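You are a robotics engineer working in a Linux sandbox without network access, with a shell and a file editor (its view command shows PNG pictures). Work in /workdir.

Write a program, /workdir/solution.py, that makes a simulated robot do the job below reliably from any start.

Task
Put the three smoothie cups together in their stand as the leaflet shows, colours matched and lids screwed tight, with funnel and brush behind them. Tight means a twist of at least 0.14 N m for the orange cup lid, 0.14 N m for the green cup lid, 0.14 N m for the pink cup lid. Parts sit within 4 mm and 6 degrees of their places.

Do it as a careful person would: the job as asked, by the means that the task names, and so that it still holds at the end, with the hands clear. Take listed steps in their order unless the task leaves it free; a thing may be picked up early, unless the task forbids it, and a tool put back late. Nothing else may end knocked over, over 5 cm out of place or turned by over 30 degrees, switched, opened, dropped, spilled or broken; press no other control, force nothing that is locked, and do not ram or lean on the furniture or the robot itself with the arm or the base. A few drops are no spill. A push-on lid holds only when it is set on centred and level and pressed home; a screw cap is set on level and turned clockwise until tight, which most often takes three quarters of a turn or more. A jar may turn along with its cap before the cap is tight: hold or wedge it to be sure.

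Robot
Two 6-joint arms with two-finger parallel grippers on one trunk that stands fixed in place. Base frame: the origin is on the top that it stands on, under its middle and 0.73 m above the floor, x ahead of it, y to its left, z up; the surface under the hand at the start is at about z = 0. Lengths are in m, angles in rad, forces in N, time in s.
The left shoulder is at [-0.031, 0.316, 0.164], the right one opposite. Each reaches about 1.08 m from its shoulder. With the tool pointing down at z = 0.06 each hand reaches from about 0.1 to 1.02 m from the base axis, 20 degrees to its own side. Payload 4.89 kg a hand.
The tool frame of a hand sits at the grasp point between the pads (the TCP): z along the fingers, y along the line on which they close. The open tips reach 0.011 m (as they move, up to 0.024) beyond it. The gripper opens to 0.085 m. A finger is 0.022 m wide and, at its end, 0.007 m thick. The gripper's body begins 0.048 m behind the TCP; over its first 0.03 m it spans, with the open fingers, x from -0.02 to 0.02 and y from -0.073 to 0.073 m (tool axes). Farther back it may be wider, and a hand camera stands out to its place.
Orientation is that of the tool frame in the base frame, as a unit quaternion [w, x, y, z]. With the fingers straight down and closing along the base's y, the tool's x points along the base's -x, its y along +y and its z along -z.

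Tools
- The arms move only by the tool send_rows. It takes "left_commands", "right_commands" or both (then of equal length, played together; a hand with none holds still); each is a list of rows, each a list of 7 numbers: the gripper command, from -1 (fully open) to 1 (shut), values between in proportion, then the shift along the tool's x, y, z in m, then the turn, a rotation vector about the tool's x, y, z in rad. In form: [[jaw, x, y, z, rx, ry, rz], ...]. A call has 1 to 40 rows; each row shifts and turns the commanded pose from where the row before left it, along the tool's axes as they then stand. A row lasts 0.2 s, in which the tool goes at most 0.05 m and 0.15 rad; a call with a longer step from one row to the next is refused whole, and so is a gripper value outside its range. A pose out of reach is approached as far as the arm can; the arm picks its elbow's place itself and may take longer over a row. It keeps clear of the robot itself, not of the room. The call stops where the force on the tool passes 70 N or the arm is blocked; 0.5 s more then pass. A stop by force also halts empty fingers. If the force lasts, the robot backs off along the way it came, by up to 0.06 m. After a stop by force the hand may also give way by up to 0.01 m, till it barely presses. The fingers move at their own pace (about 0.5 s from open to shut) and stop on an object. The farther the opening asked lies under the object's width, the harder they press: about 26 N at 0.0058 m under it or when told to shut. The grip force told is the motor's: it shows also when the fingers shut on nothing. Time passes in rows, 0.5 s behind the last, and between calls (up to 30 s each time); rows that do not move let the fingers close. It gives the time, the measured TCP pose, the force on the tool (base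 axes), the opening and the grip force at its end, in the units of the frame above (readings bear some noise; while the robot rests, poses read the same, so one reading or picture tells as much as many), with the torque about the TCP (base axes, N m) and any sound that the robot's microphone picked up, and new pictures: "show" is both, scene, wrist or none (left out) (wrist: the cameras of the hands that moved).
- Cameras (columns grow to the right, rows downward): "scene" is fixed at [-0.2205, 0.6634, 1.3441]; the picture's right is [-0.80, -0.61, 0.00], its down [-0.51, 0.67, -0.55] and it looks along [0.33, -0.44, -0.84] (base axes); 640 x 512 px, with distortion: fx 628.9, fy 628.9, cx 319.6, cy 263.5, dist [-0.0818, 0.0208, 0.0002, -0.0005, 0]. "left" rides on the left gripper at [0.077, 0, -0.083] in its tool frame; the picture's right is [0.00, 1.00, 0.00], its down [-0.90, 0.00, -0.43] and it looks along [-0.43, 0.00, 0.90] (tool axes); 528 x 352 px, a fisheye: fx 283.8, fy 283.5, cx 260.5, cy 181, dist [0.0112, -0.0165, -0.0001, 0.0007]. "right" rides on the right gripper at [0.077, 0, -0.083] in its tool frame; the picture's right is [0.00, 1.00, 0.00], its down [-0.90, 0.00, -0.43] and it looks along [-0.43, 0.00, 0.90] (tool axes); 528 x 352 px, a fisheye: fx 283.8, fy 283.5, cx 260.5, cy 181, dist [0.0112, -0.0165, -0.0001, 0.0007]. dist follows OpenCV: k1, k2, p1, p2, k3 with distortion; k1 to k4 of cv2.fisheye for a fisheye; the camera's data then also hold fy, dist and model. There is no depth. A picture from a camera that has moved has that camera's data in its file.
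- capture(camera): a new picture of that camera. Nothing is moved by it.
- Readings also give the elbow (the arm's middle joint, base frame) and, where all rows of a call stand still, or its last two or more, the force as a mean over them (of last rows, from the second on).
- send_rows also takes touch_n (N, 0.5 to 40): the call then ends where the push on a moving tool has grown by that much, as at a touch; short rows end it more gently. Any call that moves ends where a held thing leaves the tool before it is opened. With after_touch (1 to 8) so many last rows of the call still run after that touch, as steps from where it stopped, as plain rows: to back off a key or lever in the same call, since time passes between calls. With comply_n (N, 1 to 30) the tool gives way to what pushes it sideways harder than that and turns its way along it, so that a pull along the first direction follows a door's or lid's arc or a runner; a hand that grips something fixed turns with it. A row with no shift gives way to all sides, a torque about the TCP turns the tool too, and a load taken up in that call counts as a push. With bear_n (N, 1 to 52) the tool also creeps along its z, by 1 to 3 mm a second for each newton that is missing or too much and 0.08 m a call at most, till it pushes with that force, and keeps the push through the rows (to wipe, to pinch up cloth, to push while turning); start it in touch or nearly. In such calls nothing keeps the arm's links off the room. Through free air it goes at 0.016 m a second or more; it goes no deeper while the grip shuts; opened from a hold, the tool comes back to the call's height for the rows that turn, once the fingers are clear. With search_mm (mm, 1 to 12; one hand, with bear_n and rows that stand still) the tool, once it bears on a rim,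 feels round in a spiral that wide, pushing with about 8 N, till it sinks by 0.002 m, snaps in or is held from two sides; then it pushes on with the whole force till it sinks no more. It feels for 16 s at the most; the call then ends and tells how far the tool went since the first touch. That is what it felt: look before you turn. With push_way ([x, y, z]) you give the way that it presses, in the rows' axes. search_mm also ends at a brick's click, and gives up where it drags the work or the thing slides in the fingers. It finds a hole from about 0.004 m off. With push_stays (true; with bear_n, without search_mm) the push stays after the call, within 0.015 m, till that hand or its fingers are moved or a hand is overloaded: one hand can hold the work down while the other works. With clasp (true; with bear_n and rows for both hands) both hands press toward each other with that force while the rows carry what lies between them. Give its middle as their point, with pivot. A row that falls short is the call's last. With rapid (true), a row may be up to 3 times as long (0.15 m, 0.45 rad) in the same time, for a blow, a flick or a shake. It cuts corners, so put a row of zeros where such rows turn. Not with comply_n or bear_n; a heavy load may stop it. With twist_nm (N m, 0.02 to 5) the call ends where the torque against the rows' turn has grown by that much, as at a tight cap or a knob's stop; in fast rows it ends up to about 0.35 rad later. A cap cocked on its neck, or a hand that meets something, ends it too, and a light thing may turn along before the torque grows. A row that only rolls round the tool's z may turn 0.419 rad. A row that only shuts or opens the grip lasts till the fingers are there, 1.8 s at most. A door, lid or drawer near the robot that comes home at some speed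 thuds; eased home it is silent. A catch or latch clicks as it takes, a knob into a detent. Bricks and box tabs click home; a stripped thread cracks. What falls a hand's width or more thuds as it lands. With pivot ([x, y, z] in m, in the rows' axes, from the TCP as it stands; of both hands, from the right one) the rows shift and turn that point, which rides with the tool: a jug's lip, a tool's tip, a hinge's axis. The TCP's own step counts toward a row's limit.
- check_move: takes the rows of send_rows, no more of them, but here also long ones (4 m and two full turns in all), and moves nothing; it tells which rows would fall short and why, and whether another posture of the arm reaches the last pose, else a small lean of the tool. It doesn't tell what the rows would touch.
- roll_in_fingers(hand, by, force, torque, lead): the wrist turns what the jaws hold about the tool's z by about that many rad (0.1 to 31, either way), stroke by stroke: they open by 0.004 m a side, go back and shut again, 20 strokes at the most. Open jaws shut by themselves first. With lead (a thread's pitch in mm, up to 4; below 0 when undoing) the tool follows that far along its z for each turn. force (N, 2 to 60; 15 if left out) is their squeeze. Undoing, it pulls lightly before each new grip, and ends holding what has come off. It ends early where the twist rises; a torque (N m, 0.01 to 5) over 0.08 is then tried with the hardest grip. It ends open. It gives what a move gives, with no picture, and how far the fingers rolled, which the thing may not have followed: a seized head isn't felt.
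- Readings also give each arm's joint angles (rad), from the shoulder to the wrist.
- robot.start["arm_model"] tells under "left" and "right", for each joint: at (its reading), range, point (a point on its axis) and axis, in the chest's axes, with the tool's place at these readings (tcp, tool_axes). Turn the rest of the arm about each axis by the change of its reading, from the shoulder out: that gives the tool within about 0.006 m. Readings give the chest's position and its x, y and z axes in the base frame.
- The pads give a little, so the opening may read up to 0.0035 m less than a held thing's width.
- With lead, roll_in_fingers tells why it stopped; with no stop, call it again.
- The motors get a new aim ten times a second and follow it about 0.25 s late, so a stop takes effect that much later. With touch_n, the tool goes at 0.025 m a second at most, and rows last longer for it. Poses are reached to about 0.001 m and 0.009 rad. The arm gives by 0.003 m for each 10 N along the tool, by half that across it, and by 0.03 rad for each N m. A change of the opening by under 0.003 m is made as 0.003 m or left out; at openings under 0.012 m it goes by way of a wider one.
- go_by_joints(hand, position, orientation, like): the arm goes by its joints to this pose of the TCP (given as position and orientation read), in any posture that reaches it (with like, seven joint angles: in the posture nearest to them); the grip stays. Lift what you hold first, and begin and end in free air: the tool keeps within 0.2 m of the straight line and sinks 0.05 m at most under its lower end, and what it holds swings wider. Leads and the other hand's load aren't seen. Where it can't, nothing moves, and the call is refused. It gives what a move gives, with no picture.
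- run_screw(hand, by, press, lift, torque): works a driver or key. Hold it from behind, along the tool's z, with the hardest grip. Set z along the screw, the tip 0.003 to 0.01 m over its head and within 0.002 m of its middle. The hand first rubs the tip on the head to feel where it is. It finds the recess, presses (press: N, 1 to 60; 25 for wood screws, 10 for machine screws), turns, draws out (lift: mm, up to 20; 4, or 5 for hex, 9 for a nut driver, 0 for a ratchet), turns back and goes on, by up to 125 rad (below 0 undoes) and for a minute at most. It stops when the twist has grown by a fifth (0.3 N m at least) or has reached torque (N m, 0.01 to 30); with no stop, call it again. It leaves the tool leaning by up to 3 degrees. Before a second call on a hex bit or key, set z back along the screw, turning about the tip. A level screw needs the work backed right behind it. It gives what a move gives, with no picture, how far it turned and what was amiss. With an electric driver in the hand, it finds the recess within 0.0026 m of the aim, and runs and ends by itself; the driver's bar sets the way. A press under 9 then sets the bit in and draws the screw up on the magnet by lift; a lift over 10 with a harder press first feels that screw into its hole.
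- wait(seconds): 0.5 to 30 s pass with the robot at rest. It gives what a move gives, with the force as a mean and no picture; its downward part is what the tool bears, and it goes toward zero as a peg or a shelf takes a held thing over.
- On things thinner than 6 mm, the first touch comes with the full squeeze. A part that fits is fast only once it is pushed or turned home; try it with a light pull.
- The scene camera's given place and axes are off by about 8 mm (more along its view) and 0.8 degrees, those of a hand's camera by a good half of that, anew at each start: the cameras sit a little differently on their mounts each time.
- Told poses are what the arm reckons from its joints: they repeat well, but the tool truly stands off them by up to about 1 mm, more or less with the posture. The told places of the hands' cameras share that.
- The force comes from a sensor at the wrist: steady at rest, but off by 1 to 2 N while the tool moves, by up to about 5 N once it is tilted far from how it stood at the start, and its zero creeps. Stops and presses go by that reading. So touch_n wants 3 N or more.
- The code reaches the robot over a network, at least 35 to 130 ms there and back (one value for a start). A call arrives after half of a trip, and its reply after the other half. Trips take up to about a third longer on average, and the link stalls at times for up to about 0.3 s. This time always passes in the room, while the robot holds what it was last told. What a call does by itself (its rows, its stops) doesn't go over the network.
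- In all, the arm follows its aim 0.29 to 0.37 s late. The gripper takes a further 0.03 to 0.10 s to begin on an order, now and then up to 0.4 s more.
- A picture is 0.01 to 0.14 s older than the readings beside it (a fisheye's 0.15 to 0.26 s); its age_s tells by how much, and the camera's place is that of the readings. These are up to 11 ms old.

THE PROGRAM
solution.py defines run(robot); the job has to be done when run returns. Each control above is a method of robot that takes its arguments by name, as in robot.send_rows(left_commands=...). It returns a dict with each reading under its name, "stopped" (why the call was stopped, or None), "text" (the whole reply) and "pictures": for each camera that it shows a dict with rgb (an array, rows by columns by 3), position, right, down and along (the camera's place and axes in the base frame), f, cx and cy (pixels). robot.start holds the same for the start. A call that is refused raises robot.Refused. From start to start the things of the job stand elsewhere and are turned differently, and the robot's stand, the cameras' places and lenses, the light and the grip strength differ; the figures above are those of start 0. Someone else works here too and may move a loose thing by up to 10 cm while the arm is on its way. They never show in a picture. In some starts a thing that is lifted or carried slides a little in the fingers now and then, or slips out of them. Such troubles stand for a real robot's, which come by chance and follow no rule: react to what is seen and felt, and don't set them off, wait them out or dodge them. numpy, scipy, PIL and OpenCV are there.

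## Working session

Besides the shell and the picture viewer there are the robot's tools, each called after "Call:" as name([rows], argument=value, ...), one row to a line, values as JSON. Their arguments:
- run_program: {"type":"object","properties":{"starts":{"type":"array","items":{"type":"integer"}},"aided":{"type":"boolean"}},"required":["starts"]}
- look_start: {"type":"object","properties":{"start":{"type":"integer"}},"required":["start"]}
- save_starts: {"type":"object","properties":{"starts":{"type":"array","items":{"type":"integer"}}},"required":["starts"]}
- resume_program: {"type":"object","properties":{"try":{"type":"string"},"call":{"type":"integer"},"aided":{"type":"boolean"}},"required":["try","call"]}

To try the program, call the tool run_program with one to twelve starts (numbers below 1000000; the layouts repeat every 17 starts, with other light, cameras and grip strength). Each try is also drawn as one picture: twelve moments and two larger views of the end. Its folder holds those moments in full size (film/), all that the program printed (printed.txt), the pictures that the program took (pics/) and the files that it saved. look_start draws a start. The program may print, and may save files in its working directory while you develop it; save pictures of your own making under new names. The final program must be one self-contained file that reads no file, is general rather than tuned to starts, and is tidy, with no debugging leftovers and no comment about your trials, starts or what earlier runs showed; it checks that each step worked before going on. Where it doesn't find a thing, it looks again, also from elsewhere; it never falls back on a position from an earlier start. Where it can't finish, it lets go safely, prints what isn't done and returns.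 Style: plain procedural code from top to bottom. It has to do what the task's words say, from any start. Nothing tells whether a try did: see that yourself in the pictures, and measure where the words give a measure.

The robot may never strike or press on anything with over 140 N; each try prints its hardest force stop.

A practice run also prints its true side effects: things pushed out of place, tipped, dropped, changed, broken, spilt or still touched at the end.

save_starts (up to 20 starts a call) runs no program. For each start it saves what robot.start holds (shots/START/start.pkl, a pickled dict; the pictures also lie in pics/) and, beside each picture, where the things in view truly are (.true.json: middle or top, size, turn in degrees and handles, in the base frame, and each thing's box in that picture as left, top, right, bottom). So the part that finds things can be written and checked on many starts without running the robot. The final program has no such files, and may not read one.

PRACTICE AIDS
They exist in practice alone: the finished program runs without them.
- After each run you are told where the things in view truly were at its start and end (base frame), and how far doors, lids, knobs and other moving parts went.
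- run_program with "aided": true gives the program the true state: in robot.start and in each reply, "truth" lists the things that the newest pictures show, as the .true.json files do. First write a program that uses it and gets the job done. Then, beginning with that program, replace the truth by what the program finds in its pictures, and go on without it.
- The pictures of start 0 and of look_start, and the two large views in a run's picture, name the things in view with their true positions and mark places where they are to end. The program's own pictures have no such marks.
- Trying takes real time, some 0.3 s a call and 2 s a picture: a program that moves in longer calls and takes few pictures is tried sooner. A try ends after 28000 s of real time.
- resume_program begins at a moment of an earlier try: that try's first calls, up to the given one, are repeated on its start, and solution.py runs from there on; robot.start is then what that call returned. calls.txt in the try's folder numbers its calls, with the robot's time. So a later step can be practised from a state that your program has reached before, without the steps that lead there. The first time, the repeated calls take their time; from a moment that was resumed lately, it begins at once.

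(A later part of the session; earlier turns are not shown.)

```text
truly, at the end (base frame, m): smoothie cup stand middle [0.336, 0.066, 0.026], turned 3.0 degrees; orange smoothie cup middle [0.248, 0.045, 0.073], turned -146.0 degrees; orange smoothie straw middle [0.247, 0.044, 0.107], turned -80.0 degrees; green smoothie cup middle [0.337, 0.05, 0.073], turned -121.0 degrees; mixing grid middle [0.092, 0.315, 0.016], turned 179.0 degrees; green smoothie straw middle [0.336, 0.05, 0.107], turned -64.0 degrees; pink smoothie cup middle [0.427, 0.055, 0.073], turned 133.0 degrees; mixing grid middle [0.31, 0.397, 0.021], turned -91.0 degrees; pink smoothie straw middle [0.427, 0.054, 0.107], turned -81.0 degrees; filling funnel middle [0.288, 0.117, 0.042], turned -75.0 degrees; straw brush middle [0.377, 0.122, 0.092], turned -51.0 degrees; orange cup lid middle [0.248, 0.045, 0.137], turned -105.0 degrees; green cup lid middle [0.337, 0.05, 0.137], turned -170.0 degrees; pink cup lid middle [0.427, 0.055, 0.137], turned -157.0 degrees; smoothie cup parts tray middle [0.336, 0.417, 0.005], turned -91.0 degrees; smoothie cup leaflet middle [0.593, 0.18, 0.133], turned -90.0 degrees
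108 543.2  []
   touch p [0.248  0.0453 0.1889] err [ 0.3 -0.2  0. ] F [-0.9 -0.8  0.3] Tz 0.03 gap 0.0108 550.0 stopped in row 30 (right hand): the force on the tool changed by as much as was asked; the commanded pose now  []
   short by -0.0007
   placed orange straw off mm [-0.  -0.3 -1. ] tilt 0
green straw plan ('right', array([-0.,  0., -1.]), np.float64(0.26), np.float64(0.79), 1) 0.4s
   hover p [ 0.2078 -0.2638  0.232 ] err [0.8 0.2 0. ] F [-0.3 -0.4 -0.3] Tz 0.03 gap 0.0337 557.9  []
   down p [ 0.208  -0.2643  0.1724] err [ 1.  -0.3 -0.6] F [-0.7 -0.7 -0.2] Tz 0.04 gap 0.0337 560.3  []
   grip p [ 0.208  -0.2642  0.1727] err [ 1.  -0.2 -0.3] F [-1.  -0.7  0.3] Tz 0.03 gap 0.0108 562.1  []
   in hand [0.0008 0.0004 0.0817] nominal [0.    0.    0.082]
   lift p [ 0.2075 -0.2642  0.2328] err [ 0.5 -0.2 -0.2] F [-1.1 -0.8 -1. ] Tz 0.03 gap 0.0108 563.4  []
   above p [0.3372 0.0486 0.3435] err [ 0.3 -0.4 -0.5] F [-0.9 -0.7 -0.3] Tz 0.02 gap 0.0108 567.5  []
   slide mm [ 0.1 -1.  -0.2] tilt 0
   near p [0.3376 0.0494 0.3317] err [ 0.1 -0.2  0.2] F [-1.  -0.9 -0.2] Tz 0.03 gap 0.0108 568.4  []
   touch p [0.3374 0.0496 0.1887] err [-0.1 -0.   0. ] F [-0.7 -0.2  0.8] Tz 0.03 gap 0.0108 575.2 stopped in row 30 (right hand): the force on the tool changed by as much as was asked; the commanded pose now  []
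   short by -0.0008
   placed green straw off mm [-0.9  1.  -1. ] tilt 0
pink straw plan ('right', array([-0.,  0., -1.]), np.float64(0.52), np.float64(0.79), 1) 0.4s
   hover p [ 0.214  -0.1941  0.2323] err [ 1.  -0.1  0.3] F [-1.  -0.5 -0.4] Tz 0.03 gap 0.0337 582.3  []
   down p [ 0.2142 -0.1945  0.1729] err [ 1.2 -0.5 -0.1] F [-1.  -0.9 -0.4] Tz 0.03 gap 0.0337 584.7  []
   grip p [ 0.2142 -0.1945  0.1732] err [ 1.2 -0.5  0.2] F [-0.8 -0.6  0.2] Tz 0.03 gap 0.0108 586.5  []
   in hand [ 0.0004 -0.0002  0.0822] nominal [0.    0.    0.082]
   lift p [ 0.2135 -0.1946  0.2329] err [ 0.5 -0.6 -0.1] F [-1.  -1.1 -0.8] Tz 0.02 gap 0.0108 587.8  []
   above p [0.4271 0.054  0.3441] err [0.3 0.3 0.1] F [-0.9 -0.8 -0.7] Tz 0.03 gap 0.0108 591.5  []
   slide mm [-0.2  0.3 -0.1] tilt 0
   near p [0.427  0.054  0.3324] err [0.1 0.1 0.3] F [-0.9 -0.8 -0.7] Tz 0.03 gap 0.0108 592.4  []
   touch p [0.4272 0.0543 0.1892] err [0.3 0.4 0. ] F [-0.7 -0.4  0.7] Tz 0.03 gap 0.0108 599.3 stopped in row 30 (right hand): the force on the tool changed by as much as was asked; the commanded pose now  []
   short by -0.0009
   placed pink straw off mm [ 0.2  0.3 -1. ] tilt 0

start 11: the program ran to its end; ended at 562 s after 243 calls; force stops 0; side effects: none; picture: runs/012_start11/film.png
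truly, at the start (base frame, m): smoothie cup stand middle [0.302, 0.204, 0.026], turned -91.0 degrees; orange smoothie cup middle [0.405, 0.515, 0.063], turned -90.0 degrees; mixing grid middle [0.305, 0.625, 0.021], turned -90.0 degrees; orange smoothie straw middle [0.221, -0.015, 0.091], turned -94.0 degrees; green smoothie cup middle [0.421, 0.416, 0.063], turned -3.0 degrees; mixing grid middle [0.145, 0.584, 0.016], turned -8.0 degrees; green smoothie straw middle [0.211, -0.154, 0.091], turned -94.0 degrees; pink smoothie cup middle [0.392, 0.621, 0.063], turned 94.0 degrees; mixing grid middle [0.305, 0.495, 0.021], turned -90.0 degrees; pink smoothie straw middle [0.216, -0.084, 0.091], turned -94.0 degrees; filling funnel middle [0.289, 0.402, 0.032], turned 165.0 degrees; straw brush middle [0.206, -0.224, 0.082], turned -94.0 degrees; orange cup lid middle [0.311, -0.231, 0.024], turned -94.0 degrees; green cup lid middle [0.326, -0.022, 0.024], turned -94.0 degrees; pink cup lid middle [0.385, -0.134, 0.024], turned -138.0 degrees; smoothie cup parts tray middle [0.33, 0.515, 0.005], turned -90.0 degrees
truly, at the end (base frame, m): smoothie cup stand middle [0.303, 0.204, 0.026], turned -91.0 degrees; orange smoothie cup middle [0.288, 0.296, 0.073], turned -72.0 degrees; mixing grid middle [0.288, 0.296, 0.123], turned -147.0 degrees; orange smoothie straw middle [0.288, 0.296, 0.107], turned -79.0 degrees; green smoothie cup middle [0.286, 0.206, 0.073], turned -91.0 degrees; mixing grid middle [0.287, 0.206, 0.123], turned -65.0 degrees; green smoothie straw middle [0.286, 0.206, 0.107], turned -69.0 degrees; pink smoothie cup middle [0.285, 0.115, 0.073], turned 24.0 degrees; mixing grid middle [0.285, 0.116, 0.123], turned -165.0 degrees; pink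 smoothie straw middle [0.284, 0.114, 0.107], turned -79.0 degrees; filling funnel middle [0.357, 0.249, 0.042], turned 96.0 degrees; straw brush middle [0.356, 0.158, 0.092], turned -34.0 degrees; orange cup lid middle [0.288, 0.296, 0.137], turned -131.0 degrees; green cup lid middle [0.286, 0.206, 0.137], turned -166.0 degrees; pink cup lid middle [0.285, 0.115, 0.137], turned 170.0 degrees; smoothie cup leaflet middle [0.606, 0.205, 0.133], turned -90.0 degrees
500.6  []
   touch p [0.2876 0.2949 0.1881] err [-0.2  0.2  0. ] F [-0.1 -0.1  0.9] Tz 0.03 gap 0.0109 507.5 stopped in row 30 (right hand): the force on the tool changed by as much as was asked; the commanded pose now  []
   short by -0.0009
   placed orange straw off mm [ 0.4  1.7 -1. ] tilt 0
green straw plan ('right', array([-0.,  0., -1.]), np.float64(0.52), np.float64(1.05), 1) 0.4s
   hover p [ 0.2113 -0.1544  0.2308] err [ 0.3 -0.4 -1.2] F [ 0.3  0.5 -0.1] Tz 0.0 gap 0.0333 516.1  []
   down p [ 0.2106 -0.1541  0.1716] err [-0.4 -0.1 -1.4] F [0.  0.3 0.5] Tz 0.02 gap 0.0333 518.5  []
   grip p [ 0.2106 -0.1541  0.1718] err [-0.4 -0.1 -1.2] F [-0.1 -0.4  1.1] Tz 0.03 gap 0.0109 520.5  []
   in hand [ 0.0001 -0.0001  0.0808] nominal [0.    0.    0.082]
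   lift p [ 0.2105 -0.1548  0.2314] err [-0.5 -0.8 -1.6] F [-0.4  0.1  0.4] Tz 0.0 gap 0.0109 521.8  []
   above p [0.2853 0.204  0.3432] err [-0.7 -0.3 -0.8] F [ 0.1 -0.9  0.2] Tz 0.01 gap 0.0109 525.7  []
   slide mm [ 0.3  0.2 -0.6] tilt 0
   near p [0.2854 0.204  0.3302] err [-0.8 -0.7  0. ] F [-0.1 -0.8  1. ] Tz 0.02 gap 0.0109 526.7  []
   touch p [0.286  0.2045 0.1875] err [-0.2 -0.2  0. ] F [0.6 0.8 1.3] Tz 0.03 gap 0.0109 533.5 stopped in row 30 (right hand): the force on the tool changed by as much as was asked; the commanded pose now  []
   short by -0.0007
   placed green straw off mm [-0.   1.7 -1. ] tilt 0
pink straw plan ('right', array([-0.,  0., -1.]), np.float64(0.79), np.float64(1.05), 1) 0.4s
   hover p [ 0.2156 -0.0836  0.2314] err [-0.4  0.4 -0.6] F [-0.2  0.1 -0.2] Tz 0.01 gap 0.0333 540.7  []
   down p [ 0.2155 -0.0841  0.1723] err [-0.5 -0.1 -0.7] F [-0.2 -0.5  1.2] Tz 0.02 gap 0.0333 543.2  []
   grip p [ 0.2155 -0.0842  0.1724] err [-0.5 -0.2 -0.6] F [ 0.  -0.4  1.4] Tz 0.02 gap 0.0109 545.1  []
   in hand [0.0002 0.0001 0.0814] nominal [0.    0.    0.082]
   lift p [ 0.2153 -0.0841  0.2327] err [-0.7 -0.1 -0.3] F [-0.2 -0.5 -1.2] Tz -0.01 gap 0.0109 546.4  []
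   above p [0.2843 0.1137 0.3438] err [-0.1 -0.6 -0.2] F [-0.7 -0.7  0. ] Tz 0.0 gap 0.0109 549.8  []
   slide mm [-0.4  0.2 -0.6] tilt 0
   near p [0.2841 0.1137 0.3312] err [-0.2 -0.4  0.4] F [-0.3  0.6  1. ] Tz 0.03 gap 0.0109 550.7  []
   touch p [0.2843 0.1142 0.1882] err [-0.   0.1  0. ] F [-1.   0.   1.1] Tz 0.01 gap 0.0109 557.6 stopped in row 30 (right hand): the force on the tool changed by as much as was asked; the commanded pose now  []
   short by -0.0006
   placed pink straw off mm [-0.4 -0.3 -1. ] tilt 0

start 12: the program ran to its end; ended at 543 s after 230 calls; force stops 0; side effects: none; picture: runs/012_start12/film.png
truly, at the start (base frame, m): smoothie cup stand middle [0.271, 0.178, 0.026], turned -98.0 degrees; orange smoothie cup middle [0.408, 0.525, 0.063], turned -91.0 degrees; mixing grid middle [0.31, 0.636, 0.021], turned -91.0 degrees; orange smoothie straw middle [0.218, -0.057, 0.091], turned -88.0 degrees; green smoothie cup middle [0.407, 0.425, 0.063], turned -91.0 degrees; mixing grid middle [0.244, 0.572, 0.021], turned -91.0 degrees; green smoothie straw middle [0.223, -0.197, 0.091], turned -88.0 degrees; pink smoothie cup middle [0.407, 0.637, 0.063], turned 16.0 degrees; mixing grid middle [0.325, 0.505, 0.021], turned 7.0 degrees; pink smoothie straw middle [0.221, -0.127, 0.091], turned -88.0 degrees; filling funnel middle [0.252, 0.427, 0.032], turned -91.0 degrees; straw brush middle [0.226, -0.267, 0.082], turned -88.0 degrees; orange cup lid middle [0.331, -0.263, 0.024], turned -88.0 degrees; green cup lid middle [0.339, -0.038, 0.024], turned 101.0 degrees; pink cup lid middle [0.377, -0.156, 0.024], turned -88.0 degrees; smoothie cup parts tray middle [0.333, 0.526, 0.005], turned -91.0 degrees
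truly, at the end (base frame, m): smoothie cup stand middle [0.272, 0.178, 0.026], turned -98.0 degrees; orange smoothie cup middle [0.268, 0.27, 0.073], turned -89.0 degrees; mixing grid middle [0.268, 0.271, 0.123], turned -149.0 degrees; orange smoothie straw middle [0.268, 0.27, 0.107], turned -73.0 degrees; green smoothie cup middle [0.256, 0.181, 0.073], turned -162.0 degrees; mixing grid middle [0.256, 0.182, 0.123], turned 165.0 degrees; green smoothie straw middle [0.256, 0.18, 0.107], turned -57.0 degrees; pink smoothie cup middle [0.244, 0.092, 0.073], turned -58.0 degrees; mixing grid middle [0.244, 0.093, 0.123], turned -2.0 degrees; pink smoothie straw middle [0.244, 0.092, 0.107], turned -57.0 degrees; filling funnel middle [0.33, 0.215, 0.042], turned -92.0 degrees; straw brush middle [0.318, 0.126, 0.092], turned -43.0 degrees; orange cup lid middle [0.268, 0.27, 0.137], turned -115.0 degrees; green cup lid middle [0.256, 0.181, 0.137], turned 45.0 degrees; pink cup lid middle [0.244, 0.092, 0.137], turned -132.0 degrees; smoothie cup leaflet middle [0.599, 0.134, 0.133], turned -89.0 degrees
.2 0.6 0.1] Tz 0.01 gap 0.0108 480.5  []
   touch p [0.2682 0.2695 0.1887] err [0.7 0.3 0. ] F [0.4 0.9 1.3] Tz 0.04 gap 0.0108 487.3 stopped in row 30 (right hand): the force on the tool changed by as much as was asked; the commanded pose now  []
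   short by -0.0009
   placed orange straw off mm [ 0.3  0.5 -1. ] tilt 0
green straw plan ('right', array([-0.,  0., -1.]), np.float64(0.52), np.float64(1.05), 1) 0.4s
   hover p [ 0.223  -0.1983  0.2312] err [-0.  -0.3 -0.8] F [0.7 0.6 0.2] Tz 0.01 gap 0.0328 496.3  []
   down p [ 0.2229 -0.1982  0.1726] err [-0.1 -0.2 -0.4] F [0.6 0.5 0.3] Tz 0.02 gap 0.0324 498.7  []
   grip p [ 0.2229 -0.1982  0.1727] err [-0.1 -0.2 -0.3] F [0.6 0.2 1. ] Tz 0.02 gap 0.0108 500.6  []
   in hand [-0.0001 -0.0002  0.0817] nominal [0.    0.    0.082]
   lift p [ 0.2225 -0.1984  0.2322] err [-0.5 -0.4 -0.8] F [ 0.4  0.7 -0.8] Tz -0.01 gap 0.0108 501.9  []
   above p [0.2555 0.1791 0.3436] err [ 0.3 -1.3 -0.4] F [0.6 0.2 0.2] Tz 0.01 gap 0.0108 506.2  []
   slide mm [-0.5  0.1 -0.1] tilt 0
   near p [0.2554 0.1792 0.3311] err [ 0.5 -0.7 -0.5] F [0.5 0.3 0.6] Tz 0.0 gap 0.0108 507.2  []
   touch p [0.2555 0.1799 0.1888] err [0.6 0.  0. ] F [0.2 0.8 1.1] Tz 0.02 gap 0.0108 514.0 stopped in row 30 (right hand): the force on the tool changed by as much as was asked; the commanded pose now  []
   short by -0.0008
   placed green straw off mm [ 0.8 -0.4 -1. ] tilt 0
pink straw plan ('right', array([-0.,  0., -1.]), np.float64(0.52), np.float64(1.05), 1) 0.4s
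   hover p [ 0.2207 -0.1286  0.2315] err [-0.3 -0.6 -0.5] F [0.5 0.8 0.3] Tz 0.01 gap 0.0328 521.4  []
   down p [ 0.221  -0.1282  0.1732] err [ 0.  -0.2  0.2] F [0.4 0.6 0.3] Tz 0.03 gap 0.0328 523.8  []
   grip p [ 0.2209 -0.1282  0.1733] err [-0.1 -0.2  0.3] F [0.5 1.  0.5] Tz 0.02 gap 0.0108 525.7  []
   in hand [-0.0004  0.0002  0.0823] nominal [0.    0.    0.082]
   lift p [ 0.2206 -0.1284  0.2324] err [-0.4 -0.4 -0.6] F [ 0.6  0.3 -1. ] Tz 0.01 gap 0.0108 527.0  []
   above p [0.2428 0.0902 0.3435] err [ 0.2 -1.  -0.5] F [ 0.3 -0.1 -0.2] Tz 0.01 gap 0.0108 530.4  []
   slide mm [ 0.7 -0.6  0.2] tilt 0
   near p [0.2429 0.0904 0.3325] err [ 0.1 -1.1  0. ] F [0.2 0.1 0.4] Tz 0.02 gap 0.0108 531.3  []
   touch p [0.2432 0.0913 0.1893] err [ 0.4 -0.2  0. ] F [0.6 0.9 1.2] Tz 0.02 gap 0.0108 538.2 stopped in row 30 (right hand): the force on the tool changed by as much as was asked; the commanded pose now  []
   short by -0.0012
   placed pink straw off mm [ 1.4  0.8 -1. ] tilt 0
```

```bash
cd /workdir; ls -la --time-style=full-iso runs/ | tail -20; ls -la --time-style=full-iso runs/012_start1 | head -20; wc -l src/*.py vis0.py tmp/*.py
```

```text
drwxr-xr-x  4 agent agent 4096 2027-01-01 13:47:15.323694853 +0000 005_start0
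drwxr-xr-x  4 agent agent 4096 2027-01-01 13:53:17.807710142 +0000 006_start0
drwxr-xr-x  4 agent agent 4096 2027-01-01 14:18:27.323773811 +0000 007_start0
drwxr-xr-x  4 agent agent 4096 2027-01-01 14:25:16.531791071 +0000 008_start0
drwxr-xr-x  4 agent agent 4096 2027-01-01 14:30:15.027803661 +0000 009_start0
drwxr-xr-x  4 agent agent 4096 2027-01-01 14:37:46.147822689 +0000 010_start0
drwxr-xr-x  4 agent agent 4096 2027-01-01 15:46:07.707995686 +0000 011_start0
drwxr-xr-x  4 agent agent 4096 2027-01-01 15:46:17.367996093 +0000 011_start14
drwxr-xr-x  4 agent agent 4096 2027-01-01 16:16:49.644073375 +0000 012_start1
drwxr-xr-x  4 agent agent 4096 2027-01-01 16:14:48.660068272 +0000 012_start10
drwxr-xr-x  4 agent agent 4096 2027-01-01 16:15:56.956071153 +0000 012_start11
drwxr-xr-x  4 agent agent 4096 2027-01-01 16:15:22.104069683 +0000 012_start12
drwxr-xr-x  4 agent agent 4096 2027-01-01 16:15:16.480069446 +0000 012_start2
drwxr-xr-x  4 agent agent 4096 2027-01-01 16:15:03.640068904 +0000 012_start3
drwxr-xr-x  4 agent agent 4096 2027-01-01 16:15:27.840069925 +0000 012_start4
drwxr-xr-x  4 agent agent 4096 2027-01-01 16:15:59.664071267 +0000 012_start5
drwxr-xr-x  4 agent agent 4096 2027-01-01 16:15:31.316070072 +0000 012_start6
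drwxr-xr-x  4 agent agent 4096 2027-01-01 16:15:35.776070260 +0000 012_start7
drwxr-xr-x  4 agent agent 4096 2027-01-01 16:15:17.756069500 +0000 012_start8
drwxr-xr-x  4 agent agent 4096 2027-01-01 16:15:59.108071244 +0000 012_start9
total 22868
drwxr-xr-x  4 agent agent     4096 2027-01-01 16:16:49.644073375 +0000 .
drwxr-xr-x 26 agent agent     4096 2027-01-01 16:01:23.064034294 +0000 ..
-rw-r--r--  1 agent agent     5000 1970-01-01 00:00:00.000000000 +0000 calls.txt
drwxr-xr-x  2 agent agent     4096 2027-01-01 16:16:49.516073370 +0000 film
-rw-r--r--  1 agent agent  1453102 1970-01-01 00:00:00.000000000 +0000 film.png
-rw-r--r--  1 agent agent 21869290 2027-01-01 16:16:34.860072752 +0000 log.pkl
drwxr-xr-x  2 agent agent     4096 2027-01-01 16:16:33.837427176 +0000 pics
-rw-r--r--  1 agent agent    22581 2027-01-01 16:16:33.880072710 +0000 printed.txt
-rw-r--r--  1 agent agent    36208 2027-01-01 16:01:20.262386576 +0000 solution.py
  250 src/a_geom.py
  173 src/b_plan.py
   73 src/c_move.py
  192 src/dev_aided.py
   93 vis0.py
    4 tmp/dbg.py
   46 tmp/fake.py
   19 tmp/g1.py
   20 tmp/g2.py
   22 tmp/g3.py
   10 tmp/g4.py
   32 tmp/geo1.py
   13 tmp/geo2.py
   22 tmp/geo3.py
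   15 tmp/lay.py
   12 tmp/mont.py
   12 tmp/side.py
   32 tmp/t_plan.py
 1040 total
```

```bash
cd /workdir; for s in 1 2 3 4 5 6 7 8 9 10 11 12; do echo "== $s"; grep -nE "RIM|SLID|LOST|MOVED|MISS|None|no " runs/012_start$s/printed.txt | cut -c1-160 | head -20; done
```

```text
== 1
121:RIM orange lid
== 2
37:RIM brush
38:    {'kind': 'brush', 'colour': None, 'foot': array([ 0.296, -0.05 ,  0.048]), 'axis': array([0., 0., 1.]), 'tilt': 0, 'centre': array([ 0.296, -0.05 ,  0.12
155:LOST in carry
== 3
82:SLID grid 1
122:RIM orange lid
== 4
22:SLID funnel
212:SLID green straw
== 5
37:RIM brush
38:    {'kind': 'brush', 'colour': None, 'foot': array([0.313, 0.051, 0.049]), 'axis': array([0., 0., 1.]), 'tilt': 0, 'centre': array([0.313, 0.051, 0.126]), '
220:SLID green straw
== 6
22:SLID funnel
95:SLID grid 2
148:SLID green lid
176:SLID pink lid
== 7
40:MOVED pink cup [0.405 0.615 0.005] [0.431 0.597 0.005]
== 8
37:RIM brush
38:    {'kind': 'brush', 'colour': None, 'foot': array([0.357, 0.034, 0.048]), 'axis': array([0., 0., 1.]), 'tilt': 0, 'centre': array([0.357, 0.034, 0.126]), '
== 9
37:RIM brush
38:    {'kind': 'brush', 'colour': None, 'foot': array([0.318, 0.09 , 0.048]), 'axis': array([0., 0., 1.]), 'tilt': 0, 'centre': array([0.318, 0.09 , 0.125]), '
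108:SLID grid 2
136:RIM orange lid
== 10
90:MISSED grid 2 {'kind': 'grid', 'colour': None, 'foot': array([0.092, 0.315, 0.   ]), 'axis': array([0., 0., 1.]), 'tilt': 0, 'centre': array([0.092, 0.315, 0
95:MISSED grid 2 {'kind': 'grid', 'colour': None, 'foot': array([0.092, 0.315, 0.   ]), 'axis': array([0., 0., 1.]), 'tilt': 0, 'centre': array([0.092, 0.315, 0
100:MISSED grid 2 {'kind': 'grid', 'colour': None, 'foot': array([0.092, 0.315, 0.   ]), 'axis': array([0., 0., 1.]), 'tilt': 0, 'centre': array([0.092, 0.315, 
105:MISSED grid 2 {'kind': 'grid', 'colour': None, 'foot': array([0.092, 0.315, 0.   ]), 'axis': array([0., 0., 1.]), 'tilt': 0, 'centre': array([0.092, 0.315, 
110:MISSED grid 2 {'kind': 'grid', 'colour': None, 'foot': array([0.092, 0.315, 0.   ]), 'axis': array([0., 0., 1.]), 'tilt': 0, 'centre': array([0.092, 0.315, 
115:MISSED grid 3 {'kind': 'grid', 'colour': None, 'foot': array([0.31 , 0.397, 0.005]), 'axis': array([0., 0., 1.]), 'tilt': 0, 'centre': array([0.31 , 0.397, 
120:MISSED grid 3 {'kind': 'grid', 'colour': None, 'foot': array([0.31 , 0.397, 0.005]), 'axis': array([0., 0., 1.]), 'tilt': 0, 'centre': array([0.31 , 0.397, 
125:MISSED grid 3 {'kind': 'grid', 'colour': None, 'foot': array([0.31 , 0.397, 0.005]), 'axis': array([0., 0., 1.]), 'tilt': 0, 'centre': array([0.31 , 0.397, 
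130:MISSED grid 3 {'kind': 'grid', 'colour': None, 'foot': array([0.31 , 0.397, 0.005]), 'axis': array([0., 0., 1.]), 'tilt': 0, 'centre': array([0.31 , 0.397, 
135:MISSED grid 3 {'kind': 'grid', 'colour': None, 'foot': array([0.31 , 0.397, 0.005]), 'axis': array([0., 0., 1.]), 'tilt': 0, 'centre': array([0.31 , 0.397, 
== 11
173:LOST in carry
== 12
```

```bash
cd /workdir; cat src/a_geom.py
```

```text
import numpy as np
import cv2
from scipy.optimize import least_squares
from scipy.spatial.transform import Rotation

HANDS = ('left', 'right')
OTHER = {'left': 'right', 'right': 'left'}
SIDE = {'left': -1, 'right': 1}
COLOURS = ('orange', 'green', 'pink')
UP = np.array([0.0, 0.0, 1.0])

# The arms. Joints: pan, lift, elbow, wrist flex, wrist swing, wrist roll.
UPPER_ARM, FOREARM, WRIST_SIDE, WRIST_LINK, HAND_LENGTH = 0.425, 0.392, 0.134, 0.1, 0.242
JOINT_LOW = np.array([-2.9, -1.55, 0.3, -1.0, 0.5, -2.85])
JOINT_HIGH = np.array([2.9, 1.85, 2.76, 4.6, 2.64, 2.85])
OPEN = 0.085

# The room: wall, shelf above the table, camera mast (from, to, radius).
WALL_X, SHELF_X, SHELF_Z = 0.72, 0.36, 0.715
MAST = [((0, 0, 0), (0, 0, 0.09), 0.05), ((0.05, 0, 0.09), (-0.12, 0, 0.09), 0.035),
        ((0, 0, 0.1), (-0.17, 0, 0.76), 0.03), ((-0.2, 0, 0.85), (-0.04, 0, 0.85), 0.1)]

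# The parts, upright, as tubes (from height, to height, inner radius, outer radius).
BODY = {'cup': [(0, 0.115, 0.03, 0.033), (0, 0.007, 0, 0.03)],
        'grid': [(0, 0.004, 0, 0.0285), (0, 0.032, 0, 0.011)],
        'lid': [(0, 0.016, 0, 0.037), (0, 0.038, 0, 0.0216)],
        'funnel': [(0.03, 0.054, 0.024, 0.029), (0, 0.03, 0, 0.02)],
        'straw': [(0, 0.172, 0, 0.0055)],
        'brush': [(0, 0.154, 0, 0.0058)]}
# How a part is held: its width there, and how far above its foot the fingertips stay.
GRIP = {'cup': (0.066, 0.092), 'grid': (0.022, 0.014), 'lid': (0.043, 0.019),
        'funnel': (0.058, 0.038), 'straw': (0.011, 0.143), 'brush': (0.0115, 0.058)}
# Height of a part's foot where it enters its seat, and where it rests in it.
ENTRY = {'cup': 0.041, 'grid': 0.13, 'lid': 0.13, 'funnel': 0.042, 'straw': 0.156, 'brush': 0.051}
SEATED = {'cup': 0.015, 'grid': 0.107, 'lid': 0.123, 'funnel': 0.015, 'straw': 0.022, 'brush': 0.015}
# Places on the stand (along it, toward its back).
RINGS = ((0.09, -0.017), (0.0, -0.017), (-0.09, -0.017))
PEG, SOCKET = (0.045, 0.053), (-0.045, 0.053)

arms = {}
things = {}
scene = {}


# ---------------------------------------------------------------- geometry

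def unit(v):
    return v / np.linalg.norm(v, axis=-1, keepdims=True)


def heading(angle):
    return np.stack([np.cos(angle), np.sin(angle), np.zeros_like(angle)], -1)


def upright_frame(axis):
    """A rotation that takes the vertical to this axis."""
    across = np.cross(UP, axis)
    if np.linalg.norm(across) < 1e-6:
        return np.diag([1.0, np.sign(axis[2]), np.sign(axis[2])])
    return Rotation.from_rotvec(unit(across) * np.arccos(np.clip(axis[2], -1, 1))).as_matrix()


def tool_down(yaw, pitch=0.0):
    """Tool axes for fingers that point down, leaning by pitch toward the heading yaw."""
    ahead = heading(np.asarray(yaw, float))
    pitch = np.asarray(pitch, float)[..., None]
    z = np.sin(pitch) * ahead - np.cos(pitch) * UP
    x = -np.cos(pitch) * ahead - np.sin(pitch) * UP
    return np.stack([x, np.cross(z, x), z], -1)


def on_stand(place, z, stand=None):
    x, y, angle = scene['stand'] if stand is None else stand
    return np.array([x, y, z]) + place[0] * heading(angle + np.pi / 2) + place[1] * heading(angle)


def height_of(kind):
    return max(top for _, top, _, _ in BODY[kind])


# ---------------------------------------------------------------- kinematics

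def solve_joints(hand, p, R):
    """Joint angles for tool poses; NaN where a pose is out of reach."""
    side, z = SIDE[hand], R[..., 2]
    wrist = p - HAND_LENGTH * z - arms[hand]['base']
    with np.errstate(invalid='ignore', divide='ignore'):
        pan = np.arctan2(wrist[..., 1], wrist[..., 0])
        pan = pan - side * np.arcsin(WRIST_SIDE / np.hypot(wrist[..., 0], wrist[..., 1]))
        ahead = heading(pan)
        inward = side * np.cross(UP, ahead)
        link = unit(side * np.cross(z, inward))
        end = wrist - WRIST_LINK * link
        out, up = np.sum(end * ahead, -1), end[..., 2]
        elbow = np.arccos((out ** 2 + up ** 2 - UPPER_ARM ** 2 - FOREARM ** 2) / (2 * UPPER_ARM * FOREARM))
        lift = np.arctan2(out, up) - np.arctan2(FOREARM * np.sin(elbow), UPPER_ARM + FOREARM * np.cos(elbow))
        droop = np.arctan2(-link[..., 2], np.sum(link * ahead, -1))
        roll = np.arctan2(np.sum(np.cross(-link, R[..., 0]) * z, -1), -np.sum(link * R[..., 0], -1))
        return np.stack([side * pan, lift, elbow, lift + elbow - droop,
                         np.arccos(np.sum(z * inward, -1)), side * roll], -1)


def arm_frames(hand, q):
    """Tool pose, and the points and directions along the arm, for joint angles q."""
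    side = SIDE[hand]
    ahead = heading(side * q[..., 0])
    inward = side * np.cross(UP, ahead)
    lift, bend, flex, swing, roll = (q[..., i, None] for i in range(1, 6))
    elbow = arms[hand]['base'] + UPPER_ARM * (np.sin(lift) * ahead + np.cos(lift) * UP)
    end = elbow + FOREARM * (np.sin(lift + bend) * ahead + np.cos(lift + bend) * UP)
    droop = lift + bend - flex
    link = np.cos(droop) * ahead - np.sin(droop) * UP
    z = np.cos(swing) * inward - np.sin(swing) * (np.sin(droop) * ahead + np.cos(droop) * UP)
    x = -np.cos(roll) * link - side * np.sin(roll) * np.cross(z, link)
    p = end + WRIST_SIDE * inward + WRIST_LINK * link + HAND_LENGTH * z
    return p, np.stack([x, np.cross(z, x), z], -1), (inward, elbow, end, link)


def joints_now(hand):
    return solve_joints(hand, *arms[hand]['aim'])


def finger_reach(gap):
    """How far the fingertips stand out beyond the TCP."""
    return np.sqrt(0.0572 ** 2 - (gap / 2 - 0.005) ** 2) - 0.0322


# ---------------------------------------------------------------- clearance

SHOULDER_BALLS, WRIST_BALLS, LIMB_BALLS = 14, 28, 37


def hand_balls(gap):
    """Balls (x, y, z, radius) in the tool frame that fill the gripper and its camera."""
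    tip, half = finger_reach(gap), gap / 2
    balls = [(0.08, 0, -0.098, 0.021), (0.05, 0, -0.115, 0.012), (-0.043, 0, -0.093, 0.019),
             (-0.043, 0, -0.112, 0.019), (0, 0, -0.125, 0.04), (0, 0, -0.155, 0.041), (0, 0, -0.185, 0.041)]
    for s in (-1, 1):
        balls += [(x, s * (half + 0.0035), tip - 0.003, 0.004) for x in (-0.008, 0, 0.008)]
        balls += [(x, s * (half + 0.006), tip - back, 0.007) for x in (-0.005, 0.005) for back in (0.013, 0.023, 0.034)]
        balls += [(0, s * (half + 0.018), tip - 0.052, 0.015), (0, s * (half / 2 + 0.036), tip / 2 - 0.066, 0.017),
                  (0, s * 0.055, tip - 0.094, 0.016), (0, s * 0.025, -0.09, 0.024)]
        balls += [(x, s * 0.01, -0.06, 0.013) for x in (-0.008, 0.008)]
    return np.array(balls)


def load_balls(kind, foot, axis):
    """Balls in the tool frame that outline a held part."""
    frame, balls = upright_frame(axis), []
    for low, high, _, radius in BODY[kind]:
        if radius < 0.012:
            centres = np.arange(low + 0.005, high, 0.012)[:, None] * UP
        else:
            rim = heading(np.arange(10) * np.pi / 5) * (radius - 0.006)
            centres = np.vstack([rim + z * UP for z in np.arange(low + 0.006, max(high, 0.007), 0.025)])
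        balls += [(*(foot + frame @ c), 0.008) for c in centres]
    return np.array(balls)


def arm_balls(hand, q, gap, load=None):
    """Balls that fill the arm at joint angles q, from the shoulder out to the hand and its load."""
    p, R, (inward, elbow, end, link) = arm_frames(hand, q)
    base = arms[hand]['base'] + 0 * p
    wrist = p - HAND_LENGTH * R[..., 2]
    limbs = [(base + 0.06 * inward, base + 0.158 * inward, 0.061, 4),
             (base + 0.138 * inward, elbow + 0.138 * inward, 0.052, 10),
             (elbow + 0.02 * inward, elbow + 0.15 * inward, 0.062, 4),
             (elbow + 0.007 * inward, end + 0.007 * inward, 0.042, 10),
             (end - 0.015 * inward, end + 0.127 * inward, 0.044, 4),
             (wrist - 0.115 * link, wrist - 0.03 * link, 0.044, 3),
             (wrist - 0.02 * R[..., 2], wrist + 0.02 * R[..., 2], 0.044, 2)]
    centres = [a + t * (b - a) for a, b, _, n in limbs for t in np.linspace(0, 1, n)]
    radii = [r for _, _, r, n in limbs for _ in range(n)]
    own = hand_balls(gap) if load is None else np.vstack([hand_balls(gap), load])
    carried = p[..., None, :] + own[:, :3] @ np.swapaxes(R, -1, -2)
    return np.concatenate([np.stack(centres, -2), carried], -2), np.concatenate([radii, own[:, 3]])


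def tube(start, end, inner, outer):
    start, end = np.array(start, float), np.array(end, float)
    return (*start, *unit(end - start), np.linalg.norm(end - start), inner or -1.0, outer)


def part_tubes(kind, foot, axis=UP):
    return [tube(foot + low * axis, foot + high * axis, inner, outer) for low, high, inner, outer in BODY[kind]]


def obstacles(without=()):
    """Everything known on the table, as tubes."""
    tubes = [tube(foot, foot + 0.045 * UP, 0.0065, 0.0095) for foot in scene['holders']]
    if 'stand' in scene:
        tubes += [tube(on_stand(at, 0), on_stand(at, 0.041), 0.0302, 0.038) for at in RINGS]
        tubes += [tube(on_stand(at, 0), on_stand(at, 0.051), 0, 0.014) for at in (PEG, SOCKET)]
        tubes += [tube(on_stand((u, 0), 0), on_stand((u, 0), 0.015), 0, 0.085) for u in (-0.06, 0, 0.06)]
    for name, thing in things.items():
        if name not in without and thing['foot'] is not None:
            tubes += part_tubes(thing['kind'], thing['foot'], thing['axis'])
    return tubes


def tube_distance(points, tubes):
    """Distance from each point to the nearest of the tubes."""
    if not tubes:
        return np.ones(points.shape[:-1])
    tubes = np.array(tubes)
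    along = points @ tubes[:, 3:6].T - np.sum(tubes[:, :3] * tubes[:, 3:6], 1)
    square = np.sum(points ** 2, -1)[..., None] - 2 * points @ tubes[:, :3].T + np.sum(tubes[:, :3] ** 2, 1)
    radial = np.sqrt(np.maximum(square - along ** 2, 0))
    a = np.maximum(-along, along - tubes[:, 6])
    r = np.maximum(radial - tubes[:, 8], tubes[:, 7] - radial)
    return (np.hypot(np.maximum(a, 0), np.maximum(r, 0)) + np.minimum(np.maximum(a, r), 0)).min(-1)


def ball_distance(centres, radii, others, other_radii):
    """The narrowest gap between two sets of balls."""
    square = (np.sum(centres ** 2, -1)[..., None] + np.sum(others ** 2, -1)[..., None, :]
              - 2 * centres @ np.swapaxes(others, -1, -2))
    return (np.sqrt(np.maximum(square, 0)) - radii[:, None] - other_radii).min((-1, -2))


def leaflet_distance(points):
    """Distance to the wedge that the leaning leaflet fills."""
    x, y, half_width = scene['leaflet']
    face = (x - points[..., 0]) * 0.89 + points[..., 2] * 0.45
    return np.maximum(np.maximum(face, points[..., 2] - 0.268), np.abs(points[..., 1] - y) - half_width)


def spare_room(hand, q, gap, tubes, margin, load=None, other_arm=None):
    """Room left beyond the safety margins for each row of joint angles; below zero is too close."""
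    valid = np.all((q > JOINT_LOW) & (q < JOINT_HIGH), -1) & (q[..., 0] > arms[hand]['least_pan'])
    room = np.full(valid.shape, -1.0)
    if not valid.any():
        return room
    centres, radii = arm_balls(hand, q[valid], gap, load)
    limb = np.arange(len(radii)) < LIMB_BALLS
    x, z = centres[..., 0], centres[..., 2]
    free = np.minimum(tube_distance(centres, tubes), leaflet_distance(centres)) - np.where(limb, 0.006, margin)
    free = np.minimum(free, np.minimum(WALL_X - x, np.maximum(SHELF_X - x, SHELF_Z - z)) - 0.015)
    free = np.minimum(free, z - np.where(limb, 0, scene['floor']) - margin + 0.002)
    mast = [tube(a, b, 0, r) for a, b, r in MAST]
    columns = [tube(arms[h]['base'] * [1, 1, 0], arms[h]['base'] + 0.06 * UP, 0, 0.066) for h in (hand, OTHER[hand])]
    free = np.minimum(free, tube_distance(centres, mast + columns[1:]) - 0.03) - radii
    outer, outer_radii = centres[:, WRIST_BALLS:], radii[WRIST_BALLS:]
    own = np.minimum(ball_distance(outer, outer_radii, centres[:, :SHOULDER_BALLS], radii[:SHOULDER_BALLS]) - 0.035,
                     (tube_distance(outer, columns[:1]) - outer_radii).min(-1) - 0.02)
    free = np.minimum(free.min(-1), own)
    if other_arm is not None:
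        free = np.minimum(free, ball_distance(centres, radii, *other_arm) - 0.04)
    room[valid] = free
    return room
```

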